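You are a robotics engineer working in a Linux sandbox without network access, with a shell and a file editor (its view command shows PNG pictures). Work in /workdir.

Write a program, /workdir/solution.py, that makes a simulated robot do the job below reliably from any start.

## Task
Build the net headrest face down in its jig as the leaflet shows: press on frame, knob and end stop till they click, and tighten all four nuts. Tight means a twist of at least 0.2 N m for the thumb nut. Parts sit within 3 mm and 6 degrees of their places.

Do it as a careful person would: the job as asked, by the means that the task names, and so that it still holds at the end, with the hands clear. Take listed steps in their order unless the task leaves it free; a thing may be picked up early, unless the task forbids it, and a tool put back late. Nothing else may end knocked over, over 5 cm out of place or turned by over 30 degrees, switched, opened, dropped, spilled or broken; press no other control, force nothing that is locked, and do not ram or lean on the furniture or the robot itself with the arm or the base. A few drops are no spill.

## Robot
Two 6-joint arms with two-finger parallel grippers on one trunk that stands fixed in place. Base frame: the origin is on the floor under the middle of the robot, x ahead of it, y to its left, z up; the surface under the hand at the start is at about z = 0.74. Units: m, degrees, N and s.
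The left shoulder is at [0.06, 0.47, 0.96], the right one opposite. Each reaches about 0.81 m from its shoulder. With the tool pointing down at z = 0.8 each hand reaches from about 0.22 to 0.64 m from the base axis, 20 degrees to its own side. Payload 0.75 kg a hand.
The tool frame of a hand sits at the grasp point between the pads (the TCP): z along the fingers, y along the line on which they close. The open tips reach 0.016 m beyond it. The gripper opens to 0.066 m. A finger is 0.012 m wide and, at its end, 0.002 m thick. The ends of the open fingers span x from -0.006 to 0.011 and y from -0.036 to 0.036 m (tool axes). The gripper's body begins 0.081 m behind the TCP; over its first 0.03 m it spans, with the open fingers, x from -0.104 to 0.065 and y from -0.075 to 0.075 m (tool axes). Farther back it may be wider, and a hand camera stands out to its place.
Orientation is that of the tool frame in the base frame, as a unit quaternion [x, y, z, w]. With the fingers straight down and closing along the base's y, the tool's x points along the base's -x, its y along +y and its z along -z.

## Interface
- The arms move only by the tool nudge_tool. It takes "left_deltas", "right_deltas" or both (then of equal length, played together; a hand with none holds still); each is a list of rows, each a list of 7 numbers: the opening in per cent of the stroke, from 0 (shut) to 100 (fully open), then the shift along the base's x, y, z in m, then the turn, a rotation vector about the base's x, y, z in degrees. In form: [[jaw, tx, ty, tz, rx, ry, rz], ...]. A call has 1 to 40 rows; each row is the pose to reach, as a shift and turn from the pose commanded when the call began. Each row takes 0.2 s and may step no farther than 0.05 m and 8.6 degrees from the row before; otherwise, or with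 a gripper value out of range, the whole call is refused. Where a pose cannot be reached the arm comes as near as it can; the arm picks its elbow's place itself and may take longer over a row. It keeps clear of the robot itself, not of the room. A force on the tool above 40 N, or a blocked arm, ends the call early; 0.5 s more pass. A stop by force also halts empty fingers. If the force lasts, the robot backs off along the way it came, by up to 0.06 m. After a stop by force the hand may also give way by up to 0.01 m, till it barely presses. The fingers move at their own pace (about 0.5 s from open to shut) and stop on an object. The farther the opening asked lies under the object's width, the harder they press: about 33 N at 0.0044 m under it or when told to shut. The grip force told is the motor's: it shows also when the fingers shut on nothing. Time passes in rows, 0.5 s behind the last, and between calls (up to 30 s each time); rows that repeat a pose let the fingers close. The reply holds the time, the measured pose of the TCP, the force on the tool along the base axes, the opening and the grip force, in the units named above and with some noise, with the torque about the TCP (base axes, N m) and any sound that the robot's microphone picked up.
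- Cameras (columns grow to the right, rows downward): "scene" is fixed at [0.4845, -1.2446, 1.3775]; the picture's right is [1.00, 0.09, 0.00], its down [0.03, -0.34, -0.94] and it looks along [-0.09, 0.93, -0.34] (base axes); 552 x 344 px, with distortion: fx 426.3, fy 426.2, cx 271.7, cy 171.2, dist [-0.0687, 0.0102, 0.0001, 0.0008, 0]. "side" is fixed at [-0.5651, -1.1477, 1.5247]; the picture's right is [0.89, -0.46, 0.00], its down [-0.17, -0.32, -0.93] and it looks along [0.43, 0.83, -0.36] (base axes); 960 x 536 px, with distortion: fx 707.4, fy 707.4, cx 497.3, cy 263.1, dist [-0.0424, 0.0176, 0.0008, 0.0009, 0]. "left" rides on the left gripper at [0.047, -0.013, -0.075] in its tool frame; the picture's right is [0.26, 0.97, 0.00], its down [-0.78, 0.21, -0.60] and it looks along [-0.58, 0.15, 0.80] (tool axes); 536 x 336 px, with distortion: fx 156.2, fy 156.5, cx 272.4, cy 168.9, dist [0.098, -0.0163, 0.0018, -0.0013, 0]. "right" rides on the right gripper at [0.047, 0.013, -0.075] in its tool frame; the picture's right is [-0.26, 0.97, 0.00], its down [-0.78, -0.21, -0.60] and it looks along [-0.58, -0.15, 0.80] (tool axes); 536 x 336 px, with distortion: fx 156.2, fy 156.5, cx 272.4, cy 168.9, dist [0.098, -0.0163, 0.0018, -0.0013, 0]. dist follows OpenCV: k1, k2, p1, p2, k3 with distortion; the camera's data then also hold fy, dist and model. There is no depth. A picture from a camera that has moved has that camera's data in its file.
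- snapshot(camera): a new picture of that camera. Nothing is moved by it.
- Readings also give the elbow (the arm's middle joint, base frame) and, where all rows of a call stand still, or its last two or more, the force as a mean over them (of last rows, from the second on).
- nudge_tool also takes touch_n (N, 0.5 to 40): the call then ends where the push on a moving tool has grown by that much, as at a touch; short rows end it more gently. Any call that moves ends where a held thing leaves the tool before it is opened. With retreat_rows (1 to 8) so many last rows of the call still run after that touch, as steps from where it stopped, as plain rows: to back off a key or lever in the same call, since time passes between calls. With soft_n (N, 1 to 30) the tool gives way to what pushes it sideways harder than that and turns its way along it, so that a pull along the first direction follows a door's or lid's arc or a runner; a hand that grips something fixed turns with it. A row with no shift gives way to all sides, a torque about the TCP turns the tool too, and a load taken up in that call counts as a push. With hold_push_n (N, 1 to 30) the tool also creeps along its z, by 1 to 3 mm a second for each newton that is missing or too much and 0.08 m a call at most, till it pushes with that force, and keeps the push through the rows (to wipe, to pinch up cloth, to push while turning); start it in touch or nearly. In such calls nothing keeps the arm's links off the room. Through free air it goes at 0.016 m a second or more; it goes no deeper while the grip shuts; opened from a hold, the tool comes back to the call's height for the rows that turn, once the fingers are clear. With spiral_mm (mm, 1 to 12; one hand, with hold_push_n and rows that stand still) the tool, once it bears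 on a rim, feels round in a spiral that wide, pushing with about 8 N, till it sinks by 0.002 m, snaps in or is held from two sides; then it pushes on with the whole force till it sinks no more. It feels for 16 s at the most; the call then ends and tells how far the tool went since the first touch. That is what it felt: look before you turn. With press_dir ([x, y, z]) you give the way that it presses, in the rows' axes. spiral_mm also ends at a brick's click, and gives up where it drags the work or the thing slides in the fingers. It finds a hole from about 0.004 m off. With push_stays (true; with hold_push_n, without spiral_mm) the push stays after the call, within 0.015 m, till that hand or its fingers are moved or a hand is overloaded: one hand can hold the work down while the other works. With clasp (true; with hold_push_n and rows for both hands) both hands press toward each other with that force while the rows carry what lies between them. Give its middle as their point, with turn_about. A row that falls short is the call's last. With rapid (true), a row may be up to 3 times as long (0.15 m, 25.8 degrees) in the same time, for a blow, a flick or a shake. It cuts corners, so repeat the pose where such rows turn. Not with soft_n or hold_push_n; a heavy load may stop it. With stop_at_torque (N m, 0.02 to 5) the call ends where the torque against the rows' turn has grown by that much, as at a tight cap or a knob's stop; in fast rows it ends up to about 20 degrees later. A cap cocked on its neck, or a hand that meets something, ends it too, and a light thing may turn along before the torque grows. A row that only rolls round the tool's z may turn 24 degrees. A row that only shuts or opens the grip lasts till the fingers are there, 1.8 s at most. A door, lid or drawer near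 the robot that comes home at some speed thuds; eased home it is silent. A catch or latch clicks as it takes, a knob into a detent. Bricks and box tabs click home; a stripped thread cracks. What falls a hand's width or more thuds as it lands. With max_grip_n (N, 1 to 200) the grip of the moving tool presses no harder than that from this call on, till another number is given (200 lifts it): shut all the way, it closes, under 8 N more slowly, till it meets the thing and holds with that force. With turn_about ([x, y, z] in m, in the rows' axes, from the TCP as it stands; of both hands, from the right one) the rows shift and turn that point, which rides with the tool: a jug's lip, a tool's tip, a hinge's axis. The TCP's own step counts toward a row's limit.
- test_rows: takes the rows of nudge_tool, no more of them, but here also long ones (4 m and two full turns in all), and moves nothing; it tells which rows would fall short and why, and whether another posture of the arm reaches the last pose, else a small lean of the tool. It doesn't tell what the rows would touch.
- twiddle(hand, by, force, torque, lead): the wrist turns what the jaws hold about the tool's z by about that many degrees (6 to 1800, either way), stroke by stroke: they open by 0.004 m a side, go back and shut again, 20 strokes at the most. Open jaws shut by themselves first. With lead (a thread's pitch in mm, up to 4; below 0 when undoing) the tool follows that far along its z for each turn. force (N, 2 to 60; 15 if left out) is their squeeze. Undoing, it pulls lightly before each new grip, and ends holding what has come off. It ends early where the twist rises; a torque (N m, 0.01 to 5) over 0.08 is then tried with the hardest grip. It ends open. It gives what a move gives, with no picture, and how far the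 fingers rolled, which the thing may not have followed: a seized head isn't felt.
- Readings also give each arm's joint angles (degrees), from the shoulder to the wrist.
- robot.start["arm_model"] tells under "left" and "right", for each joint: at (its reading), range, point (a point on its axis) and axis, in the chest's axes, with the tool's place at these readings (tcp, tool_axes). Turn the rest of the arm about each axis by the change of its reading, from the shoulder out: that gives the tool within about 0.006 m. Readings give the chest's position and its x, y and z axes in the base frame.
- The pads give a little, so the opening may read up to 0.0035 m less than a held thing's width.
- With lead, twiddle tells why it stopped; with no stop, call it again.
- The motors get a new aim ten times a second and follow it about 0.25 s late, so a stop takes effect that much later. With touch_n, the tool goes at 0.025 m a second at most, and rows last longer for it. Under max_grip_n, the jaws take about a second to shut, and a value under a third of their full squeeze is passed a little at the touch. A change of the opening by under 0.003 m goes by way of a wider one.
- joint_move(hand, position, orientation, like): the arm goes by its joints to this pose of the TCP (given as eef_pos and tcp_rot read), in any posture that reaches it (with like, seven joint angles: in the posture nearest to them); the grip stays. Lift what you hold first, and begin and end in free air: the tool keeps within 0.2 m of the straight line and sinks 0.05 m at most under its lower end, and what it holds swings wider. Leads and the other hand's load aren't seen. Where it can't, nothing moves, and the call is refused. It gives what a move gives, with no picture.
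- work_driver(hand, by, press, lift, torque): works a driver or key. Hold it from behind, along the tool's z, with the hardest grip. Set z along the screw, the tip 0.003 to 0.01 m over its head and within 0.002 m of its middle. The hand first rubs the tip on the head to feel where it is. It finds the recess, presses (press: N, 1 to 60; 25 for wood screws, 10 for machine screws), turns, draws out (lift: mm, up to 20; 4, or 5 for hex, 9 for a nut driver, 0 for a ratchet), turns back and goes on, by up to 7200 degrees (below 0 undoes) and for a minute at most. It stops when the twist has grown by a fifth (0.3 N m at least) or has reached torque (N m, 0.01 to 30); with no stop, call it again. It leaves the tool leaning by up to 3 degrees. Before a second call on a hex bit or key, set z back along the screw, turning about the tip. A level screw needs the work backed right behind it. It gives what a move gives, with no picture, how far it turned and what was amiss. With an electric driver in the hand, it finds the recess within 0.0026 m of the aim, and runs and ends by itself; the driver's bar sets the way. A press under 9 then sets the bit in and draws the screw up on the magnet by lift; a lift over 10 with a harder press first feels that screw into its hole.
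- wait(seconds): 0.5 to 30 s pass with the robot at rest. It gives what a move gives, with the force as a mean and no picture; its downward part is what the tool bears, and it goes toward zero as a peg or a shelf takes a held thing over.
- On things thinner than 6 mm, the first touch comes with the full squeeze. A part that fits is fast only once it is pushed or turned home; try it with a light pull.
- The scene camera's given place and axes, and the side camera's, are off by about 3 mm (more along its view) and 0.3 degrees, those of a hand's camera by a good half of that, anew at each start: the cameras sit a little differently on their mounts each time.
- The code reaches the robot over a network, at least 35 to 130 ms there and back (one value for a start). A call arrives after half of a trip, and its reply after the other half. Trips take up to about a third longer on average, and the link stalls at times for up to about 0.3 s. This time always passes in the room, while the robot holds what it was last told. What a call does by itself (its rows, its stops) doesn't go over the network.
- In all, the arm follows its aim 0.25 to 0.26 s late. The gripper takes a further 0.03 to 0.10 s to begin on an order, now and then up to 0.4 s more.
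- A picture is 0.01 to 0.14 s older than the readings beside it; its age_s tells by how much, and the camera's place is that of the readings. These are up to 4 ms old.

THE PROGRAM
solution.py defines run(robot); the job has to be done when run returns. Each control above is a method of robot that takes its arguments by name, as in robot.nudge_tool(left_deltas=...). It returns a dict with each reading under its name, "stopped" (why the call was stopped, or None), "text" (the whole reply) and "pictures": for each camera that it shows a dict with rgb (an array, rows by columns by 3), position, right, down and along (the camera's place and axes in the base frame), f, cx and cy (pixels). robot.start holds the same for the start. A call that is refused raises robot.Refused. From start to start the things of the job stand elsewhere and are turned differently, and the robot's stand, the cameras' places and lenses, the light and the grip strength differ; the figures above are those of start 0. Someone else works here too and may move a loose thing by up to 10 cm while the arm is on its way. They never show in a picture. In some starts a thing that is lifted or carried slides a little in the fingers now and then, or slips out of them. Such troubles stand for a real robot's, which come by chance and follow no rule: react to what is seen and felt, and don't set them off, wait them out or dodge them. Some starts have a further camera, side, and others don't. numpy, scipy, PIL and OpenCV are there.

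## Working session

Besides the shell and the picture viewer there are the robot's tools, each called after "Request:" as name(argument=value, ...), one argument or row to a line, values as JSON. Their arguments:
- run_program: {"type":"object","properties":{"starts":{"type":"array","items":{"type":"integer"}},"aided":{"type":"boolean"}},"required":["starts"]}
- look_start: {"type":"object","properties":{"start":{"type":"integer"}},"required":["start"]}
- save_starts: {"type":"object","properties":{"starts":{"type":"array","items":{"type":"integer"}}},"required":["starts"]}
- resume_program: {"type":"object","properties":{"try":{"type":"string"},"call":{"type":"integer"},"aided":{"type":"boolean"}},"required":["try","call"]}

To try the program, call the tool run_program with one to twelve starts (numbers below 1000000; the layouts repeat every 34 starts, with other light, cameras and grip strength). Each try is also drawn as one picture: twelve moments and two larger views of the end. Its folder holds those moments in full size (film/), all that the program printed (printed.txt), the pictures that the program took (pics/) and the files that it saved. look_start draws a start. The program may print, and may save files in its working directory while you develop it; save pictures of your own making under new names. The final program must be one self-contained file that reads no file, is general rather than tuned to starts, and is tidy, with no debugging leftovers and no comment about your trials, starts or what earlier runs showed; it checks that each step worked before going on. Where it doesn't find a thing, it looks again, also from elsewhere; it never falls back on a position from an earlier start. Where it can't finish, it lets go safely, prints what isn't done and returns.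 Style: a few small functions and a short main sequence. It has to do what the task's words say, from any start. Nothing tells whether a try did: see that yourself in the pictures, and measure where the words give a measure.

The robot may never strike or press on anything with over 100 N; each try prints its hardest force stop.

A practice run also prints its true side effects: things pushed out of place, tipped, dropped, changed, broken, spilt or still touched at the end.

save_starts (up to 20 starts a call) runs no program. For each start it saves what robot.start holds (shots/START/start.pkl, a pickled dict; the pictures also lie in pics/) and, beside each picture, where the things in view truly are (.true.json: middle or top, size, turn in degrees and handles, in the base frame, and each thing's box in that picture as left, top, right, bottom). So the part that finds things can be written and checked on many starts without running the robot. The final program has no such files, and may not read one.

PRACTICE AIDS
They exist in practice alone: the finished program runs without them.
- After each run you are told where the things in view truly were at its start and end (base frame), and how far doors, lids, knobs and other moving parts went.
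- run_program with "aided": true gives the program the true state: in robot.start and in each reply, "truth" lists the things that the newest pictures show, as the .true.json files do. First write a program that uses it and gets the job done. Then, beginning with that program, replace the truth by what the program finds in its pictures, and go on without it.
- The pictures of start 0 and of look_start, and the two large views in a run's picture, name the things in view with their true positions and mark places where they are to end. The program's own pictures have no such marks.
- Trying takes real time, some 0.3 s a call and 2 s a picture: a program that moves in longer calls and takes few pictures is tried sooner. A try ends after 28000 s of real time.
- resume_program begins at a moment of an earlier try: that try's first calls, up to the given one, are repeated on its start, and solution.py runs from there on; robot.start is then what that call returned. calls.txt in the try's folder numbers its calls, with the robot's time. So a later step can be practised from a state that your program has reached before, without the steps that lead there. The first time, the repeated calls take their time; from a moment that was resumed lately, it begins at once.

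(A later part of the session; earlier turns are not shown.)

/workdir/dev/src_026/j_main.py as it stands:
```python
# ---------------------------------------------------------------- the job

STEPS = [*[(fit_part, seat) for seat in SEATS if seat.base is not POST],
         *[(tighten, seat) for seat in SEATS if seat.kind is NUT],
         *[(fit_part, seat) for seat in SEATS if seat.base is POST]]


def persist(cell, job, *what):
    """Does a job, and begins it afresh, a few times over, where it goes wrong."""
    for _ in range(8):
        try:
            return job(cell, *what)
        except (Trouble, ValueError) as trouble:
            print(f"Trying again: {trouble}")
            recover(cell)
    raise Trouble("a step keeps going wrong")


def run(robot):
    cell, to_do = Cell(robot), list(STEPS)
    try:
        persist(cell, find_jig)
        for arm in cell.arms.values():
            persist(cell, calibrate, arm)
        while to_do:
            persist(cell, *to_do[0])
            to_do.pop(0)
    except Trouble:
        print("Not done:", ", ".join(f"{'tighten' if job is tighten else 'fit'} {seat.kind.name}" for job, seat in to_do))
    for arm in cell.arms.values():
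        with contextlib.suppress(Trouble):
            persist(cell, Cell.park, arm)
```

```bash
cd /workdir/dev; cat src/e_arm.py src/f_plan.py
```

```text
# ---------------------------------------------------------------- arms

STROKE = 66.3
PULSE = (0.25, 0.5, 0.75, 1, 1, 1, 1, 1, 0.6, 0.3)
PARKED = np.array([0.0, -35, 125, 0, 80, 0])
LIMITS = LOWEST - [0, 0, 8, 9, 5, 2.5], HIGHEST + [0, 1.5, 9, 9, 3.5, 2.5]


class Trouble(Exception):
    """A step that didn't work."""


def offset(start, end):
    """The shift and the turn, along fixed axes, that lead from one pose to another."""
    return np.r_[(end - start)[:3, 3], to_twist(end @ inv(start))[3:]]


def between(start, end, shares):
    way = offset(start, end)
    poses = np.array([from_twist(share * way) @ start for share in shares])
    poses[:, :3, 3] = start[:3, 3] + np.outer(shares, way[:3])
    return poses


def steps_to(start, end, length, angle=8.0):
    way = offset(start, end)
    count = 1 + int(max(np.linalg.norm(way[:3]) / length, np.linalg.norm(way[3:]) / angle))
    return between(start, end, np.arange(1, count + 1) / count)


class Arm:
    """An arm whose commands lead its soft joints by their sag and friction."""

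    SAG = np.array([(0.015, -0.09, -0.145, 0.01, -0.035, 0), (0, -0.125, -0.07, -0.1, -0.23, 0)])
    FRICTION = np.array([(0.135, 0.17, 0.415, 0.14, 0.185, 0.095), (0, 0.075, -0.01, 0, -0.05, 0)])
    GIVE = np.array([0.9, 0.23, 0.25, 0.7, 1.2, 5])

    def __init__(self, robot, hand, calibration):
        self.robot, self.hand, self.calibration = robot, hand, calibration
        self.held, self.grip, self.jaws, self.trim = None, None, STROKE, np.zeros(6)
        self.anchor, self.clicks = None, 0
        self.read(robot.start)
        self.take_aim()

    def read(self, reply):
        joints = np.delete(reply[f"{self.hand}_joint angles"], 2) * SENSES[self.hand]
        told = shift(*np.multiply(reply[f"{self.hand}_eef_pos"], 1000))
        told[:3, :3] = Rotation.from_quat(reply[f"{self.hand}_tcp_rot"]).as_matrix()
        poses = links(self.hand, joints)
        slopes = turn_slopes(poses, AXES, poses[-1])
        self.set_joints(joints + np.linalg.solve(slopes.T @ slopes + np.eye(6),
                                                 slopes.T @ to_twist(inv(poses[-1]) @ told)))
        self.opening, self.reply = 1000 * reply[f"{self.hand}_width"], reply
        self.clicks += reply["text"].count("snap") - reply["text"].count("pop")

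    def call(self, control, **arguments):
        try:
            self.read(control(**arguments))
        except self.robot.Refused as refusal:
            raise Trouble(f"a move of the {self.hand} arm was refused ({refusal})") from None

    def set_joints(self, joints):
        self.joints = joints
        if self.held:
            self.held.pose = self.tool() @ inv(self.grip)

    def tool(self):
        return self.calibration.tool(self.hand, self.joints)

    def view(self):
        picture = self.robot.snapshot(camera=self.hand)["pictures"][self.hand]
        view = View(picture, self.tool() @ self.calibration.mount(self.hand))
        for points, side in itertools.product((FINGER, KNUCKLE), BOTH):
            view.free[view.region(apply(self.tool(), (points + [0, self.opening / 2, 0]) * [1, side, 1]))] = 0
        return view

    def command(self, joints, sense):
        """The pose to ask for so that the joints, turning in the given senses, come to these angles."""
        torques = weight_torques(links(self.hand, joints))
        lead = self.SAG[0] + self.SAG[1] * torques + sense * (self.FRICTION[0] + self.FRICTION[1] * abs(torques))
        joints = joints + lead + self.trim
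        return links(self.hand, joints.clip(*LIMITS))[-1]

    def take_aim(self):
        """Makes the commanded pose a known one, without going anywhere."""
        self.aim = self.command(self.joints, 0)
        self.call(self.robot.joint_move, hand=self.hand, like=self.reply[f"{self.hand}_joint angles"],
                  position=(self.aim[:3, 3] / 1000).tolist(),
                  orientation=Rotation.from_matrix(self.aim[:3, :3]).as_quat().tolist())

    def send(self, aims, **options):
        aims = np.vstack([steps_to(a, b, 49, 8.5) for a, b in zip([self.aim, *aims], aims)])
        for first in range(0, len(aims), 40):
            rows = [[min(100 * self.jaws / STROKE, 100), *offset(self.aim, aim) / [1000, 1000, 1000, 1, 1, 1]]
                    for aim in aims[first:first + 40]]
            self.call(self.robot.nudge_tool, **{f"{self.hand}_deltas": np.array(rows).tolist()}, **options)
            self.aim = aims[first + len(rows) - 1]
            if self.reply["stopped"] or "out of reach" in self.reply["text"]:
                why = self.reply["stopped"]
                self.take_aim()
                if why and "torque grew" in why:
                    return False
                raise Trouble(f"the {self.hand} arm was held up ({why})")
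        return True

    def follow(self, path, learn=False, **options):
        """Runs through joint postures, easing in to the last; learn trims later commands by what it is missed by."""
        sense, aims = np.zeros(6), [self.aim]
        for before, joints in zip([self.joints, *path], path):
            sense = (sense + (joints - before) / 0.06).clip(-1, 1)
            aims.append(self.command(joints, sense))
        arrived = self.send([*aims[1:-1], *between(*aims[-2:], (0.55, 0.87, 1, 1))], **options)
        if arrived and learn:
            self.trim += 0.4 * (path[-1] - self.joints).clip(-1.5, 1.5)
        return arrived

    def glide(self, *tools, step=12.0, swing=7.6, learn=False, short=0.3, push=0.0, **options):
        """Moves the tool along straight lines, by step or swing in each row, unless a joint would fall short by much.

        At the end it bears straight down for a moment with about push newtons.
        """
        poses = np.vstack([steps_to(a, b, step, swing) for a, b in zip([self.tool(), *tools], tools)])
        path = np.array([self.calibration.joints(self.hand, pose) for pose in poses])
        if np.abs(path - path.clip(*LIMITS)).max() > short:
            raise Trouble(f"the {self.hand} arm doesn't reach")
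        if push:
            poses = links(self.hand, path[-1])
            torques = -push * np.degrees(turn_slopes(poses, AXES, shift(*poses[-1, :3, 3]))[2]) / 1000
            path = [*path, *path[-1] + np.outer(PULSE, self.GIVE * torques)]
        return self.follow(path, learn, **options)

    def lift(self, height):
        self.glide(shift(z=height) @ self.tool(), step=10, short=90)

    def set_jaws(self, opening):
        self.jaws = opening
        self.send([self.command(self.joints, 0)] * 3)


# ---------------------------------------------------------------- planning

TILTS, ROLLS = np.arange(-56, 57, 8.0), (-14, -8, 0, 8, 14)
SPARES = ((20, 0), (11, 0.7), (6, 15))
DETOUR = 4.0
SWING, NUT_JAWS, THREAD = 7.5, 37.0, 5.7
FOLDING = np.array([0, -1, 1.2, 0, -0.2, 0])


def clearance(poses, balls, bodies, enough=10.0):
    """For each pose of the balls, their least distance from the bodies and the table, up to enough."""
    centres = apply(poses, balls[:, :3])
    radii = np.broadcast_to(balls[:, 3], centres.shape[:-1])
    gaps = np.minimum(centres[..., 2] - radii, enough)
    corners = list(itertools.product(*zip(centres.reshape(-1, 3).min(0), centres.reshape(-1, 3).max(0))))
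    for shape, pose in bodies:
        box, margin = apply(inv(pose), corners), radii.max() + enough
        if (box.min(0) < shape.high + margin).all() and (box.max(0) > shape.low - margin).all():
            local = apply(inv(pose), centres)
            near = np.maximum(shape.low - local, local - shape.high).max(-1) - radii < gaps
            gaps[near] = np.minimum(gaps[near], shape.distance(local[near]) - radii[near])
    return gaps.min(-1)


def padded_gripper(opening, padding=5.0):
    """The gripper's balls, with more room to spare the farther they are from the fingertips."""
    balls = gripper_balls(opening)
    balls[:, 3] += padding * (16 - balls[:, 2]).clip(0, 100) / 100
    return balls


def grip_pose(x, y, z, top, yaw, width, roll):
    """The tool's poses on a part for all the tilts, with the lowest corner of the fingertips at the height z."""
    opening = width * np.cos(np.radians(roll)) + (top - z) * np.sin(np.radians(abs(roll)))
    lean = turn("x", roll) @ turn("y", 180 - TILTS) @ inv(shift(*PAD))
    tips = apply(lean, TIPS - [0, np.sign(roll) * opening / 2, 0])
    aside = -np.sign(roll) * width / 2 - tips[..., 1].mean(-1)
    return shift(x, y) @ turn("z", yaw) @ shift(0, aside, z - tips[..., 2].min(-1)) @ lean, opening


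@functools.cache
def grips_of(kind):
    """The tool poses, openings and costs of all the ways to hold a kind of part."""
    poses, openings, costs = [], [], []
    flips, rolls = (0,) if 180 in kind.twins else HALF_TURN, (0,) if kind.twins == ROUND else ROLLS
    for (x, y, z, top, yaw, width, cost), flip, roll in itertools.product(kind.grips, flips, rolls):
        if top - z - width * np.tan(np.radians(abs(roll))) > 2:
            grips, opening = grip_pose(x, y, z, top, yaw + flip, width, roll)
            fits = clearance(shift(z=100) @ grips, padded_gripper(opening + 12), [(kind.shape, shift(z=100))]) > 0
            leaning = ((TILTS - kind.lean) / 30) ** 2 + (TILTS.clip(16) / 16 - 1) ** 2 / 2 + abs(roll) / 2
            poses += list(grips[fits])
            openings += [opening] * fits.sum()
            costs += list(cost + leaning[fits])
    return np.array(poses), np.array(openings), np.array(costs)


@functools.cache
def all_grips_of(kind):
    """The same with grips from all other sides too, for a part that has fallen over."""
    poses, openings, costs = map(list, grips_of(kind))
    length = kind.size * (kind.size == kind.size.max()) * (kind.size > 60)
    closings = [np.eye(4), ACROSS] + [turn("z", 90)] * (kind.twins != ROUND)
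    for closing, angle, flip, back, share in itertools.product(
            closings, range(0, 360, 15), (0,) if 180 in kind.twins else HALF_TURN, (-2, 2.5, 5.5),
            (-0.3, 0, 0.3) if length.any() else (0,)):
        pose = (shift(*kind.middle + share * length) @ closing @ turn("y", angle) @ turn("z", flip)
                @ inv(shift(*PAD) @ shift(z=back)))
        x, y, z = (apply(inv(pose), kind.shape.skin[0]) - TIPS.mean(0)).T
        y = y[(z < -0.5) & (np.abs(x) < 7.5 - 0.3 * z)]
        if len(y) > 9 and np.ptp(y) < 48:
            pose = pose @ shift(y=(y.max() + y.min()) / 2)
            if clearance(shift(z=300) @ pose, padded_gripper(np.ptp(y) + 12), [(kind.shape, shift(z=300))]) > 0:
                poses.append(pose)
                openings.append(int(np.ptp(y)))
                costs.append(1 + ((back + 2) / 5) ** 2 + 8 * abs(share))
    return np.array(poses), np.array(openings), np.array(costs)


def reach_costs(cell, hand, tools):
    room = np.minimum(*(cell.calibration.room(hand, shift(z=z) @ tools) for z in (-3, 30)))
    return np.where(room > 0, (tilt_of(-tools) / 60) ** 4 + 1.5 * (1 - room / 15).clip(0) ** 2 + 10 * (1 - room / 6).clip(0) ** 2, np.inf)


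def grip_costs(cell, hand, kind, ways, pose, bodies, spare, lowest=0.0):
    """For each twin and grip, what it costs to come down on a part at pose with jaws that are wider by spare."""
    grips, widths, _ = ways(kind)
    tools = (pose @ turn("z", kind.twins))[:, None] @ grips
    costs = reach_costs(cell, hand, tools) + 1.5 * cell.repeats(hand, tools)
    for width in set(widths):
        some = np.isfinite(costs) & (widths == width)
        if some.any():
            gap = clearance(shift(z=[lowest, lowest + 12, 32]) @ tools[some][:, None],
                            padded_gripper(min(width + spare, STROKE), 5 * (spare > SPARES[-1][0])), bodies, 4).min(-1)
            costs[some] += np.where(gap > 0, 1.5 * (1 - gap / 4) ** 2, np.inf)
    return costs


class Plan:
    """A way for one hand to take a part from one pose to another."""

    def __init__(self, cell, hand, part, start, goal, sunk=0.0):
        kind, ways = part.kind, all_grips_of if part.fallen() else grips_of
        (grips, widths, costs), bodies = ways(kind), cell.obstacles(part)
        take = np.array([grip_costs(cell, hand, kind, ways, start, bodies, spare) + extra
                         for spare, extra in SPARES[:2 + part.fallen()]])
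        put = grip_costs(cell, hand, kind, ways, goal, bodies, 6.5, sunk)
        self.take_costs, self.put_costs = costs + take.min((0, 1)), costs + put.min(0)
        k = np.argmin(self.take_costs + put.min(0))
        spare, twin = np.unravel_index(take[..., k].argmin(), take.shape[:2])
        self.hand, self.part, self.cost = hand, part, self.take_costs[k] + put[:, k].min()
        self.grips = turn("z", kind.twins)[:, None] @ grips
        self.grip, self.width, self.opening = grips[k], widths[k], min(widths[k] + SPARES[spare][0], STROKE)
        self.start = start @ turn("z", kind.twins[twin])
        self.goal = goal @ turn("z", kind.twins[put[:, k].argmin()])


def cheapest(plans):
    return min(plans, key=lambda plan: plan.cost)


def plan_carry(cell, *what):
    return cheapest(Plan(cell, hand, *what) for hand in SHOULDERS)


def table_spots(kind, rest):
    """Some poses in which a kind of part could rest on the table, and the points that it would cover there."""
    x, y, yaw = np.random.default_rng(0).uniform((-280, -480, 0), (90, 480, 360), (4000, 3)).T
    spots = shift(x, y) @ turn("z", yaw) @ rest
    covered = apply(spots, kind.balls[:, :3])[..., :2]
    on_table = ((covered > (-291, -570)) & (covered < (290, 570))).all((1, 2))
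    return spots[on_table], covered[on_table]


def table_gaps(x, y, shape, pose):
    """How far the points of a grid on the table are from a body."""
    return shape.distance(apply(inv(pose), [level_grid(x, y, z) for z in (3, 25)])).min(0)


def room_beside(covered, shape, pose):
    """For each set of points on the table, their least distance from a body."""
    gaps = table_gaps(np.arange(-300, 300, 5), np.arange(-600, 600, 5), shape, pose)
    return values_at(gaps.T, (covered + [300, 600]) / 5).min(1)


def free_spots(cell, part, rest, reserved=()):
    """Poses in which a part could rest clear of everything, and what their lack of room costs."""
    spots, covered = table_spots(part.kind, rest)
    room = np.min([room_beside(covered, *body) for body in [*cell.obstacles(part), *reserved]], axis=0)
    return spots[room > 12], (1 - room[room > 12] / 35).clip(0) * 2 + (-230 - spots[room > 12, 0, 3]).clip(0) / 40


def spot_costs(cell, plans, spots, costs):
    """Roughly what it costs to have a part on each spot in a hand, given each plan's costs of its grips."""
    options = []
    for plan, own in zip(plans, costs):
        own = np.broadcast_to(own, plan.grips.shape[:2]).ravel()
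        some = np.argsort(own)[:16 + 2 * len(plan.grips)]
        tools = spots[:, None] @ plan.grips.reshape(-1, 4, 4)[some]
        total = reach_costs(cell, plan.hand, tools) + own[some]
        tools, total = tools[range(len(spots)), total.argmin(1)], total.min(1)
        if (reached := np.isfinite(total)).any():
            total[reached] += 5 * (clearance(tools[reached], padded_gripper(30), cell.obstacles(plan.part), 1) < -1)
        options.append(total)
    return np.min(options, axis=0)


def stopover_costs(cell, plans, spots):
    """Roughly what it costs to lay a part on each spot and to take it on from there."""
    return (spot_costs(cell, plans, spots, [plan.take_costs for plan in plans]) / 3
            + spot_costs(cell, plans, spots, [plan.put_costs for plan in plans]))


def plan_stopover(cell, part, seat, limit=np.inf, reserved=()):
    """A carry to the free spot from which the part is best taken to its seat, if that costs less than limit."""
    plans, best = [Plan(cell, hand, part, part.pose, seat.place(), seat.sunk) for hand in SHOULDERS], None
    spots, cramped = free_spots(cell, part, part.kind.rest, reserved)
    guesses = stopover_costs(cell, plans, spots) + cramped
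    for k in np.argsort(guesses)[:8]:
        if guesses[k] + 0.5 < limit:
            first = plan_carry(cell, part, part.pose, spots[k])
            cost = max(first.cost / 3, first.cost - 6) + plan_carry(cell, part, spots[k], seat.place(), seat.sunk).cost + cramped[k]
            if cost < limit:
                best, limit = first, cost
    return best


def plan_removal(cell, part, *reserved):
    """A carry to a spot where a part can wait for its turn."""
    return plan_stopover(cell, part, seat_of(part.kind), reserved=[(OVERHANG, np.eye(4)), *reserved])


def shut_in(cell, seat):
    """The loose parts that could hardly be taken any more once a seat is filled."""
    def cost(part, bodies):
        return min((grips_of(part.kind)[2] + grip_costs(cell, hand, part.kind, grips_of, part.pose, bodies, 16)).min()
                   for hand in SHOULDERS)

    fixed, added = cell.obstacles(*cell.loose()), (seat.kind.room, seat.place())
    return [part for part in cell.loose() if part.kind is not seat.kind and part.distance(*added) < 170
            and (part.distance(*added) < 8 or cost(part, [*fixed, added]) > cost(part, fixed) + DETOUR)]


def plan_room(cell, part, spot, needed):
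    """A carry that takes away the nearest of the other parts within the needed distance of this one at a spot."""
    gaps = {other: other.distance(part.kind.shape, spot) for other in cell.loose() if other is not part}
    moves = (plan_removal(cell, other, (part.kind.shape, spot))
             for other in sorted(gaps, key=gaps.get) if gaps[other] < needed)
    return next(filter(None, moves), None)


def plan_clearing(cell, part, plans):
    """A carry that makes room to grip a part, or else at a spot where it could change hands."""
    if np.isinf([plan.take_costs for plan in plans]).all():
        return plan_room(cell, part, part.pose, 120)
    spots, covered = table_spots(part.kind, part.kind.rest)
    free = np.min([room_beside(covered, *body) for body in cell.obstacles(*cell.loose())], axis=0) > 15
    crowd = sum(room_beside(covered[free], *other.body()) < 20 for other in cell.loose() if other is not part)
    return plan_room(cell, part, spots[free][np.argmin(stopover_costs(cell, plans, spots[free]) + DETOUR * crowd)], 20)


def plan_righting(cell, part):
    """A carry that lays a fallen part in the open, right way up or else so that the next carry can turn it further."""
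    plans, onward = [Plan(cell, hand, part, part.pose, part.pose) for hand in SHOULDERS], 0
    for rests in filter(None, part.kind.rests):
        options, leans = [(np.inf, None)], []
        for rest in rests:
            tools = rest @ plans[0].grips
            lean = np.where(clearance(tools, padded_gripper(30), []) > 0, (tilt_of(-tools) / 60) ** 4, np.inf)
            spots, guesses = free_spots(cell, part, rest, [(OVERHANG, np.eye(4))])
            guesses += spot_costs(cell, plans, spots, [plan.take_costs + lean for plan in plans])
            guesses += spot_costs(cell, plans, spots, [onward + lean] * 2)
            for k in np.argsort(guesses)[:min(4, np.isfinite(guesses).sum())]:
                there = [Plan(cell, hand, part, part.pose, spots[k]) for hand in SHOULDERS]
                cost = cheapest(there).cost + min((plan.put_costs + onward).min() for plan in there)
                options.append((cost + guesses[k] + apply(rest, part.kind.middle)[2] / 4, cheapest(there)))
            leans.append(lean.min(0))
        if plan := min(options, key=lambda option: option[0])[1]:
            return plan
        onward = np.min(leans, axis=0)
    return None


def plan_laying(cell, arm):
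    """A spot nearby where the hand can lay its part down, the way it holds it."""
    part = arm.held
    rests = [rest @ turn("z", twin) for rests in part.kind.rests for rest in rests for twin in part.kind.twins]
    spots, costs = free_spots(cell, part, max(rests, key=lambda rest: rest[2, :3] @ part.pose[2, :3]))
    costs += reach_costs(cell, arm.hand, spots @ arm.grip) + np.linalg.norm((spots - part.pose)[:, :2, 3], axis=1) / 150
    some = np.argsort(costs)[:200]
    gaps = clearance(spots[some] @ arm.grip, padded_gripper(arm.opening + 10), cell.obstacles(part))
    return spots[some[np.argmin(costs[some] - gaps)]]


def plan_next(cell, seat, detours_left):
    """The next carry toward filling a seat, and whether it is the last."""
    for part in filter(Part.fallen, cell.loose()):
        if plan := plan_righting(cell, part) or plan_room(cell, part, part.pose, 60):
            return plan, False
    for part in shut_in(cell, seat) if detours_left else ():
        if plan := plan_removal(cell, part):
            return plan, False
    plans = {part: [Plan(cell, hand, part, part.pose, seat.place(), seat.sunk) for hand in SHOULDERS]
             for part in cell.loose(seat.kind)}
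    direct = cheapest(sum(plans.values(), []))
    limit = direct.cost - DETOUR
    best = min(plan.put_costs.min() for plan in plans[direct.part])
    if detours_left and limit > best:
        detours = [plan_stopover(cell, part, seat, limit) for part in plans]
        if limit > best + 2 * DETOUR and not any(detours):
            detours = [plan_clearing(cell, direct.part, plans[direct.part])]
        if any(detours):
            return cheapest(filter(None, detours)), False
    if np.isinf(limit):
        raise Trouble(f"no hand gets a grip on the {seat.kind.name}")
    return direct, True


def plan_strokes(cell, nut, place):
    """The hand, and the tool's poses, for a long clockwise stroke round a nut's axis."""
    grips, _, costs = grips_of(NUT)
    tools, options = (place @ turn("z", -np.arange(0, 360, SWING)))[:, None] @ grips, []
    gaps = clearance(tools, padded_gripper(NUT_JAWS), cell.obstacles(nut), 4)
    cramped = np.where(gaps > 1, (1 - gaps / 4) ** 2, np.inf)
    for hand in SHOULDERS:
        worst = cost = costs + 2 * reach_costs(cell, hand, tools) + cramped
        for steps in range(1, 25):
            worst = np.maximum(worst, np.roll(cost, -steps, 0))
            first, k = np.unravel_index(worst.argmin(), worst.shape)
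            options.append((worst[first, k] + 60 / steps, hand, np.roll(tools[:, k], -first, 0)[:steps + 1]))
    return min(options, key=lambda option: option[0])[1:]


def skim(tools, balls, bodies, margin, lifts):
    """Raises the lifts of a row of tool poses till the balls pass over the bodies, on gentle slopes."""
    low = np.ones(len(tools), bool)
    for _ in range(32):
        if low.any():
            low[low] = clearance(shift(z=lifts[low]) @ tools[low], balls, bodies, margin) < margin - 0.1
            lifts = lifts + 6 * low
    heights, way = tools[:, 2, 3] + lifts, np.arange(len(tools))
    return (heights - 25 * (np.abs(way - way[:, None]) - 1).clip(0)).max(1) - tools[:, 2, 3]


def plan_path(cell, arm, goal):
    """Joint postures that lead the arm to the goal posture with room to spare, carrying what it holds low."""
    calibration, hand, bodies = cell.calibration, arm.hand, cell.obstacles(arm.held)
    balls, margin, options = padded_gripper(max(arm.opening, arm.jaws)), 24, []
    if arm.held:
        points = apply(inv(arm.grip), arm.held.kind.balls[:, :3])
        balls, margin = np.vstack([balls, np.c_[points, 1 + 0.12 * np.linalg.norm(points - PAD, axis=1)]]), 14
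    for fold in (0, 12, 25, 40):
        turned = np.abs(goal - arm.joints)
        shares = np.linspace(0, 1, 3 + int(max(turned[:3].max() / 3.5, turned.max() / 8, fold / 3)))[:, None]
        swing = arm.joints + shares * (goal - arm.joints) + np.sin(np.pi * shares) * fold * FOLDING
        tools, lifts = np.array([calibration.tool(hand, joints) for joints in swing]), np.zeros(len(swing))
        if arm.held:
            lifts[1:-1] = margin - clearance(tools[1:-1], balls, [], np.inf)
        tools = np.array([tools[0], *shift(z=skim(tools, balls, bodies, margin, lifts)) @ tools, tools[-1]])
        poses = np.vstack([steps_to(a, b, 40, 12) for a, b in zip(tools, tools[1:])])
        path = [calibration.joints(hand, pose).clip(*LIMITS) for pose in poses]
        gap = clearance(np.array([calibration.tool(hand, joints) for joints in path[:-1]]), balls, bodies).min()
        options.append((gap - fold / 20, path))
        if gap > 9:
            break
    return max(options, key=lambda option: option[0])[1]
```

```bash
cd /workdir/dev; cat src/g_cell.py src/i_build.py src/j_main.py
```

```text
# ---------------------------------------------------------------- the work cell

NEARNESS = np.c_[np.full((3, 3), 4), (1 / 30, 1 / 30, 0)]


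class Part:
    def __init__(self, kind, pose):
        self.kind, self.pose = kind, pose
        self.seat, self.fitter, self.clicked, self.turned = None, None, False, 0.0

    def body(self):
        return self.kind.shape, self.pose

    def middle(self):
        return apply(self.pose, self.kind.middle)

    def fallen(self):
        """Whether the part lies otherwise than flat and right way up on the table."""
        return not np.allclose(self.pose[2], self.kind.rest[2], atol=1e-3)

    def proud(self):
        """How far a nut still stands above its seat, going by its turns."""
        return max(THREAD - self.turned / 360, 0) * (self.kind is NUT)

    def distance(self, shape, pose):
        return shape.distance(apply(inv(pose) @ self.pose, self.kind.balls[:, :3])).min()


class Cell:
    """The arms and what is known of the jig and the parts."""

    def __init__(self, robot):
        self.calibration, self.parts = Calibration(), []
        self.jig, self.leaflet = Part(JIG, np.eye(4)), shift(150)
        self.lost, self.dropped, self.visited = [], [], []
        self.arms = {hand: Arm(robot, hand, self.calibration) for hand in SHOULDERS}

    def bodies(self, *without):
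        return [part.body() for part in (self.jig, *self.parts) if part not in without]

    def loose(self, kind=None):
        return [part for part in self.parts if not part.seat and kind in (None, part.kind)]

    def forget(self, part, dropped=False):
        """Notes that a part has to be looked for; one that was dropped may lie any way up."""
        self.parts.remove(part)
        self.lost.append(part)
        self.dropped += [part.kind] * dropped

    def missing(self):
        return [kind for kind in KINDS if sum(part.kind is kind for part in self.parts) < kind.count]

    def fitted(self, kind):
        return next(part for part in (self.jig, *self.parts) if part.kind is kind)

    def seated(self, seat):
        return next((part for part in self.parts if part.seat is seat), None)

    def obstacles(self, *without):
        parts = [(part.kind.room, part.pose) for part in (self.jig, *self.parts) if part not in without]
        return parts + [(LEAFLET, self.leaflet), (STAND, inv(self.calibration.jig()))]

    def repeats(self, hand, tools):
        """For each tool pose, about how often the hand has been over that place in this step already."""
        return sum(np.exp(-np.square((tools - tool)[..., :3, :] * NEARNESS).sum((-2, -1)))
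                   for other, tool in self.visited if other == hand)

    def park(self, arm):
        if np.abs(arm.joints - PARKED).max() > 5:
            arm.follow(plan_path(self, arm, PARKED))

    def travel(self, arm, tool):
        """Brings the tool down to a pose from above, with the other arm out of the way."""
        for other in self.arms.values():
            if other is not arm:
                self.park(other)
        self.visited.append((arm.hand, tool))
        above, there = (self.calibration.joints(arm.hand, shift(z=z) @ tool).clip(LOWEST, HIGHEST) for z in (10, 0))
        arm.follow(plan_path(self, arm, above) + [there], learn=True)

    def look(self, arm, view=None):
        """Takes a picture, and improves the calibration by what it shows of the jig."""
        view, doubt = view or arm.view(), self.calibration.doubt(arm.hand, arm.joints)
        reach = int(np.clip(3 + 8 * np.sqrt(np.trace(doubt[3:, 3:])), 4, 30))
        move, share, information = fit([view], self.jig.body(), view.pose,
                                       2 * doubt + np.diag([1, 1, 1, 0.1, 0.1, 0.1]), self.bodies(self.jig), reach)
        if share > 0.55:
            self.calibration.learn(arm.hand, arm.joints, inv(move) @ view.pose, information)
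            view.pose = arm.tool() @ self.calibration.mount(arm.hand)
            arm.set_joints(arm.joints)
        view.balance(self.bodies())
        return view

    def locate(self, views, part, doubt, pivot=None, reach=8):
        """Where the pictures show a part, and the share of its outline that they show there."""
        pivot = shift(*part.middle()) if pivot is None else pivot
        move, share, _ = fit(views, part.body(), pivot, doubt, self.bodies(part), reach)
        return move @ part.pose, share


# ---------------------------------------------------------------- handling

def track_held(cell, arm, view):
    """Measures how the held part sits in the fingers, in which it may have slid down or swung."""
    part, pads = arm.held, arm.tool() @ shift(*PAD)
    part.pose, downward = arm.tool() @ inv(arm.anchor), np.r_[pads[2, :3] * [1, 0, 1], 0, 0, 0]
    firm = np.diag(np.square([0.8, 0.6, 0.25, 1, 1.5, 1])) + 0.7 * np.outer(downward, downward)
    sliding = np.diag(np.square([2, 0.6, 2, 1.5, 9, 1.5])) + 16 * np.outer(downward, downward)
    pose, share = cell.locate([view], part, firm, pads)
    slid, slid_share = cell.locate([view], part, sliding, pads, 20)
    note('held', to_twist(inv(pads) @ pose @ inv(part.pose) @ pads), share, to_twist(inv(pads) @ slid @ inv(part.pose) @ pads), slid_share)
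    moved = np.subtract(*(view.project(apply(each, part.kind.balls[:, :3])) for each in (slid, pose)))
    gain = slid_share - share + (contrast(view, Part(part.kind, slid)) - contrast(view, Part(part.kind, pose))) / 2
    risen = max((slid @ inv(pose) @ pads - pads)[2, 3], 0)
    if slid_share > 0.45 and gain > 0.15 + 0.04 * risen and np.median(np.linalg.norm(moved, axis=1)) > 2:
        pose, arm.anchor = slid, inv(slid) @ arm.tool()
    part.pose, arm.grip = pose, inv(pose) @ arm.tool()


def pick_up(cell, plan):
    arm, part = cell.arms[plan.hand], plan.part
    note('plan', part.kind.name, plan.hand, plan.cost, plan.grip[:3, 3], Rotation.from_matrix(plan.grip[:3, :3]).as_euler('ZXY', True), plan.goal[:3, 3])
    arm.jaws, part.pose = plan.opening, plan.start
    clear = apply(part.pose, part.kind.balls[:, :3])[:, 2].max() - apply(part.pose @ plan.grip, PAD)[2] + 14
    for height, doubt, reach in ((clear + 50, 6, 18), (clear + 12, 2.5, 10), (clear - 3, 1.5, 8)):
        if height > clear + 20:
            cell.travel(arm, shift(z=height) @ part.pose @ plan.grip)
        else:
            arm.glide(shift(z=height) @ part.pose @ plan.grip, learn=True)
        pose, share = cell.locate([cell.look(arm)], part, [doubt, doubt, 0.5, 0.25, 0.25, doubt], reach=reach)
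        note('seen', offset(part.pose, pose), share)
        if share < 0.31 + part.kind.size.max() / 1400:
            cell.forget(part, part.fallen())
            raise Trouble(f"the {part.kind.name} isn't where it was")
        part.pose = levelled(part.kind, part.pose, pose)
    part.pose = pose
    arm.glide(pose @ plan.grip, step=7)
    note('at grip', offset(pose @ plan.grip, arm.tool()))
    arm.set_jaws(0)
    note('width', arm.opening, plan.width, offset(pose @ plan.grip, arm.tool()))
    if abs(arm.opening + 1.5 - plan.width) > 3.5:
        cell.forget(part, dropped=True)
        raise Trouble(f"the fingers missed the {part.kind.name}")
    pads = plan.grip @ shift(*PAD)
    slack = to_twist(inv(pose @ pads) @ arm.tool() @ shift(*PAD))
    arm.held = part
    arm.grip = arm.anchor = pads @ from_twist(slack * [1, 0, 1, 0, 1, 0]) @ inv(shift(*PAD))
    arm.lift(30)
    track_held(cell, arm, cell.look(arm))


def let_go(arm):
    arm.held = None
    arm.set_jaws(arm.opening + 8)
    arm.lift(40)


def put_down(cell, arm, spot, doubtful):
    """Lays the held part on a spot; where it is doubtful how it then lies, it will be looked at again."""
    part = arm.held
    cell.travel(arm, shift(z=20) @ spot @ arm.grip)
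    track_held(cell, arm, cell.look(arm))
    arm.glide(*shift(z=[10, -1]) @ spot @ arm.grip, step=6, short=9)
    part.pose = levelled(part.kind, spot, part.pose)
    let_go(arm)
    if doubtful:
        cell.forget(part, dropped=True)


def find_seat(cell, views, seat):
    """Where the pictures show a seat, whose base has some play."""
    pose, _ = cell.locate(views, cell.fitted(seat.base), [1.1, 1.1, 0.4, 0.15, 0.15, 0.5], seat.place(), 6)
    return pose @ seat.pose


def sight(cell, arm, seat, twin):
    """The tool pose that puts the held part, turned by twin, into its seat, from a picture of both."""
    view = cell.look(arm)
    track_held(cell, arm, view)
    tips = min(4, 130 / np.abs(arm.held.kind.balls).max()) * np.mgrid[-1:1:9j, -1:1:9j].reshape(2, -1)
    goals = find_seat(cell, [view], seat) @ twin @ turn("x", tips[0]) @ turn("y", tips[1]) @ arm.grip
    short = -cell.calibration.room(arm.hand, shift(z=-4) @ goals)
    goal = goals[np.argmin(np.hypot(*tips) + 5 * short.clip(0))]
    if clearance(shift(z=seat.sunk) @ goal, gripper_balls(arm.opening), cell.bodies(arm.held)) < -3:
        raise Trouble(f"the {seat.kind.name} has slid too far in the fingers")
    return goal


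def push_home(cell, arm, seat, twin, goal, slack):
    """Pushes a part down its guides, harder each time, and tells whether it clicked or came to the bottom."""
    bottom = shift(*offset(goal, arm.tool())[:2], seat.sunk or -4) @ goal
    for push in seat.snaps or (0, 3):
        arm.glide(bottom, step=4, short=9, push=push)
        landed = offset(sight(cell, arm, seat, twin) @ inv(arm.grip), arm.held.pose)
        note('down', landed, seat.sunk, arm.clicks)
        down = landed[2] < seat.sunk + slack
        if arm.clicks > 0 or down and not seat.snaps:
            return True
        if np.hypot(*landed[:2]) > 3.5 or landed[2] < -3:
            return False
    return landed[2] < 1.5


def insert(cell, arm, seat, twin):
    """Sets the held part into its guides, trying round the spot where it lands on their rim."""
    hover, pushes = seat.entry + 3 + 0.02 * np.abs(seat.kind.balls).max(), 0
    cell.travel(arm, shift(z=hover + 25) @ seat.place() @ twin @ arm.grip)
    arm.glide(shift(z=hover + 8) @ sight(cell, arm, seat, twin), step=8, learn=True)
    goal = sight(cell, arm, seat, twin)
    for attempt in range(16):
        aim = shift(*apply(turn("z", 137.5 * attempt), (0.45 * np.sqrt(attempt) * (attempt % 4 > 0), 0, 0)))
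        arm.glide(*shift(z=[hover + 6, hover]) @ aim @ goal, step=7, learn=True)
        goal = sight(cell, arm, seat, twin)
        arm.glide(shift(z=seat.entry - 7) @ aim @ goal, step=3)
        landed = offset(goal @ inv(arm.grip), arm.held.pose)
        note('in', aim[:2, 3], landed, seat.entry)
        skid = max(np.hypot(*landed[:2]) - 2, 0) * bool(seat.snaps)
        if arm.clicks > 0 or landed[2] + skid < seat.entry - 2.5 + 0.1 * attempt:
            if push_home(cell, arm, seat, twin, goal, min(2.7 + attempt / 4, 4)):
                return
            pushes += 1
            if pushes == (2 if seat.snaps else 6):
                break
    raise Trouble(f"the {seat.kind.name} doesn't go into its place")


def move_aside(cell, plan):
    fallen = plan.part.fallen()
    pick_up(cell, plan)
    put_down(cell, cell.arms[plan.hand], plan.goal, doubtful=fallen)


def fetch(cell, seat):
    """Picks a part up in a grip that can bring it to its seat, and returns the plan for that."""
    for detours_left in range(9, -1, -1):
        find_missing(cell)
        plan, last = plan_next(cell, seat, detours_left)
        if last:
            pick_up(cell, plan)
            return plan
        move_aside(cell, plan)
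    raise Trouble(f"no hand gets a grip on the {seat.kind.name}")


def sits_right(cell, arm, part, proud):
    """Whether a part is level in its seat and proud by so much, seen from where the hand is or else from all round."""
    def shown_by(views):
        part.pose = due = find_seat(cell, views, part.seat) @ shift(z=proud)
        pose, share = cell.locate(views, part, [0.8, 0.8, 2.5, 3, 3, 1.5])
        error = offset(due @ shift(*part.kind.middle), pose @ shift(*part.kind.middle))
        note('rest', error, share)
        part.pose = part.seat.place() @ shift(z=proud)
        return share > 0.4 and error[2] < 2.8 and np.hypot(*error[:2]) < 3.5 and np.abs(error[3:]).max() < 5

    return shown_by([cell.look(arm)]) or shown_by(look_round(cell, part.middle(), 130 + part.kind.size.max() / 3))


def bring(cell, seat):
    """Brings a part to its seat and leaves it there."""
    plan = fetch(cell, seat)
    arm, part = cell.arms[plan.hand], plan.part
    arm.clicks = 0
    try:
        insert(cell, arm, seat, inv(seat.place()) @ plan.goal)
    except Trouble:
        if arm.clicks < 1:
            raise
    part.seat, part.fitter, part.clicked = seat, arm, arm.clicks > 0
    let_go(arm)
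    return part


def stroke(arm, nut, tools, torque, slow=False):
    """Grips a nut afresh and turns it through the tool's poses; tells whether its twist rose to the torque."""
    def reached():
        return np.argmin([np.linalg.norm(offset(arm.tool(), tool)) for tool in tools])

    tools, starting = shift(z=max(nut.proud(), 1.2)) @ tools, nut.turned < 450
    arm.glide(*tools[reached()::-1], step=6, learn=True)
    if np.linalg.norm(offset(arm.tool(), tools[0])[:3]) > 3:
        note('again', offset(tools[0], arm.tool()))
        arm.glide(*shift(z=[14, 0]) @ tools[0], step=6, learn=True)
    arm.set_jaws(0)
    if abs(arm.opening - 24.5) > 2.5 or nut.turned > 4000:
        raise Trouble("a thumb nut doesn't screw down")
    stopped = not arm.glide(*shift(z=-4 if starting else -1) @ tools[1:7 if slow else None], short=9,
                            swing=2 if slow else 3.8 if starting else 7.6, stop_at_torque=torque)
    nut.turned += SWING * reached()
    note('turn', arm.opening, reached(), offset(tools[reached()], arm.tool()), torque, stopped)
    arm.set_jaws(NUT_JAWS)
    return stopped


def tighten(cell, nut):
    """Spins a nut down stroke by stroke till it is tight, and proves that with a slow, harder stroke."""
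    hand, tools = plan_strokes(cell, nut, nut.seat.place())
    arm, tight = cell.arms[hand], False
    note('strokes', hand, len(tools), tools[0][:3, 2])
    arm.jaws = NUT_JAWS
    cell.travel(arm, shift(z=34) @ tools[0])
    tools = shift(*offset(nut.seat.place(), find_seat(cell, [cell.look(arm)], nut.seat))[:2]) @ tools
    while not tight:
        tight = stroke(arm, nut, tools, 0.22) and any(stroke(arm, nut, tools, torque, True) for torque in (0.32, 0.23))
    arm.lift(40)
    note('turned', nut.turned)
    if not sits_right(cell, arm, nut, 0):
        raise Trouble("a thumb nut is stiff before it is down")


def fit_part(cell, seat):
    part = cell.seated(seat) or bring(cell, seat)
    if not (part.clicked or part.turned > 720 or sits_right(cell, part.fitter, part, part.proud())):
        cell.forget(part, dropped=True)
        raise Trouble(f"the {part.kind.name} doesn't sit right")
    if part.kind is NUT:
        tighten(cell, part)


def recover(cell):
    """Lays down what a hand still holds, and opens and lifts the hands."""
    for arm in cell.arms.values():
        for _ in range(3):
            with contextlib.suppress(Trouble):
                if arm.held and arm.opening > 5:
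                    arm.lift(35)
                    put_down(cell, arm, plan_laying(cell, arm), doubtful=True)
        if arm.held:
            cell.forget(arm.held, dropped=True)
        if arm.jaws == 0:
            with contextlib.suppress(Trouble):
                let_go(arm)


# ---------------------------------------------------------------- the job

def persist(cell, job, *what):
    """Does a job, and begins it afresh, a few times over, where it goes wrong."""
    cell.visited.clear()
    for _ in range(8):
        try:
            return job(cell, *what)
        except (Trouble, ValueError) as trouble:
            print(f"Trying again: {trouble}")
            recover(cell)
    raise Trouble("a step keeps going wrong")


def run(robot):
    cell, to_do = Cell(robot), list(SEATS)
    try:
        persist(cell, find_jig)
        for arm in cell.arms.values():
            persist(cell, calibrate, arm)
        while to_do:
            persist(cell, fit_part, to_do[0])
            to_do.pop(0)
    except Trouble:
        print("Not fitted:", ", ".join(seat.kind.name for seat in to_do))
    for arm in cell.arms.values():
        with contextlib.suppress(Trouble):
            persist(cell, Cell.park, arm)
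```

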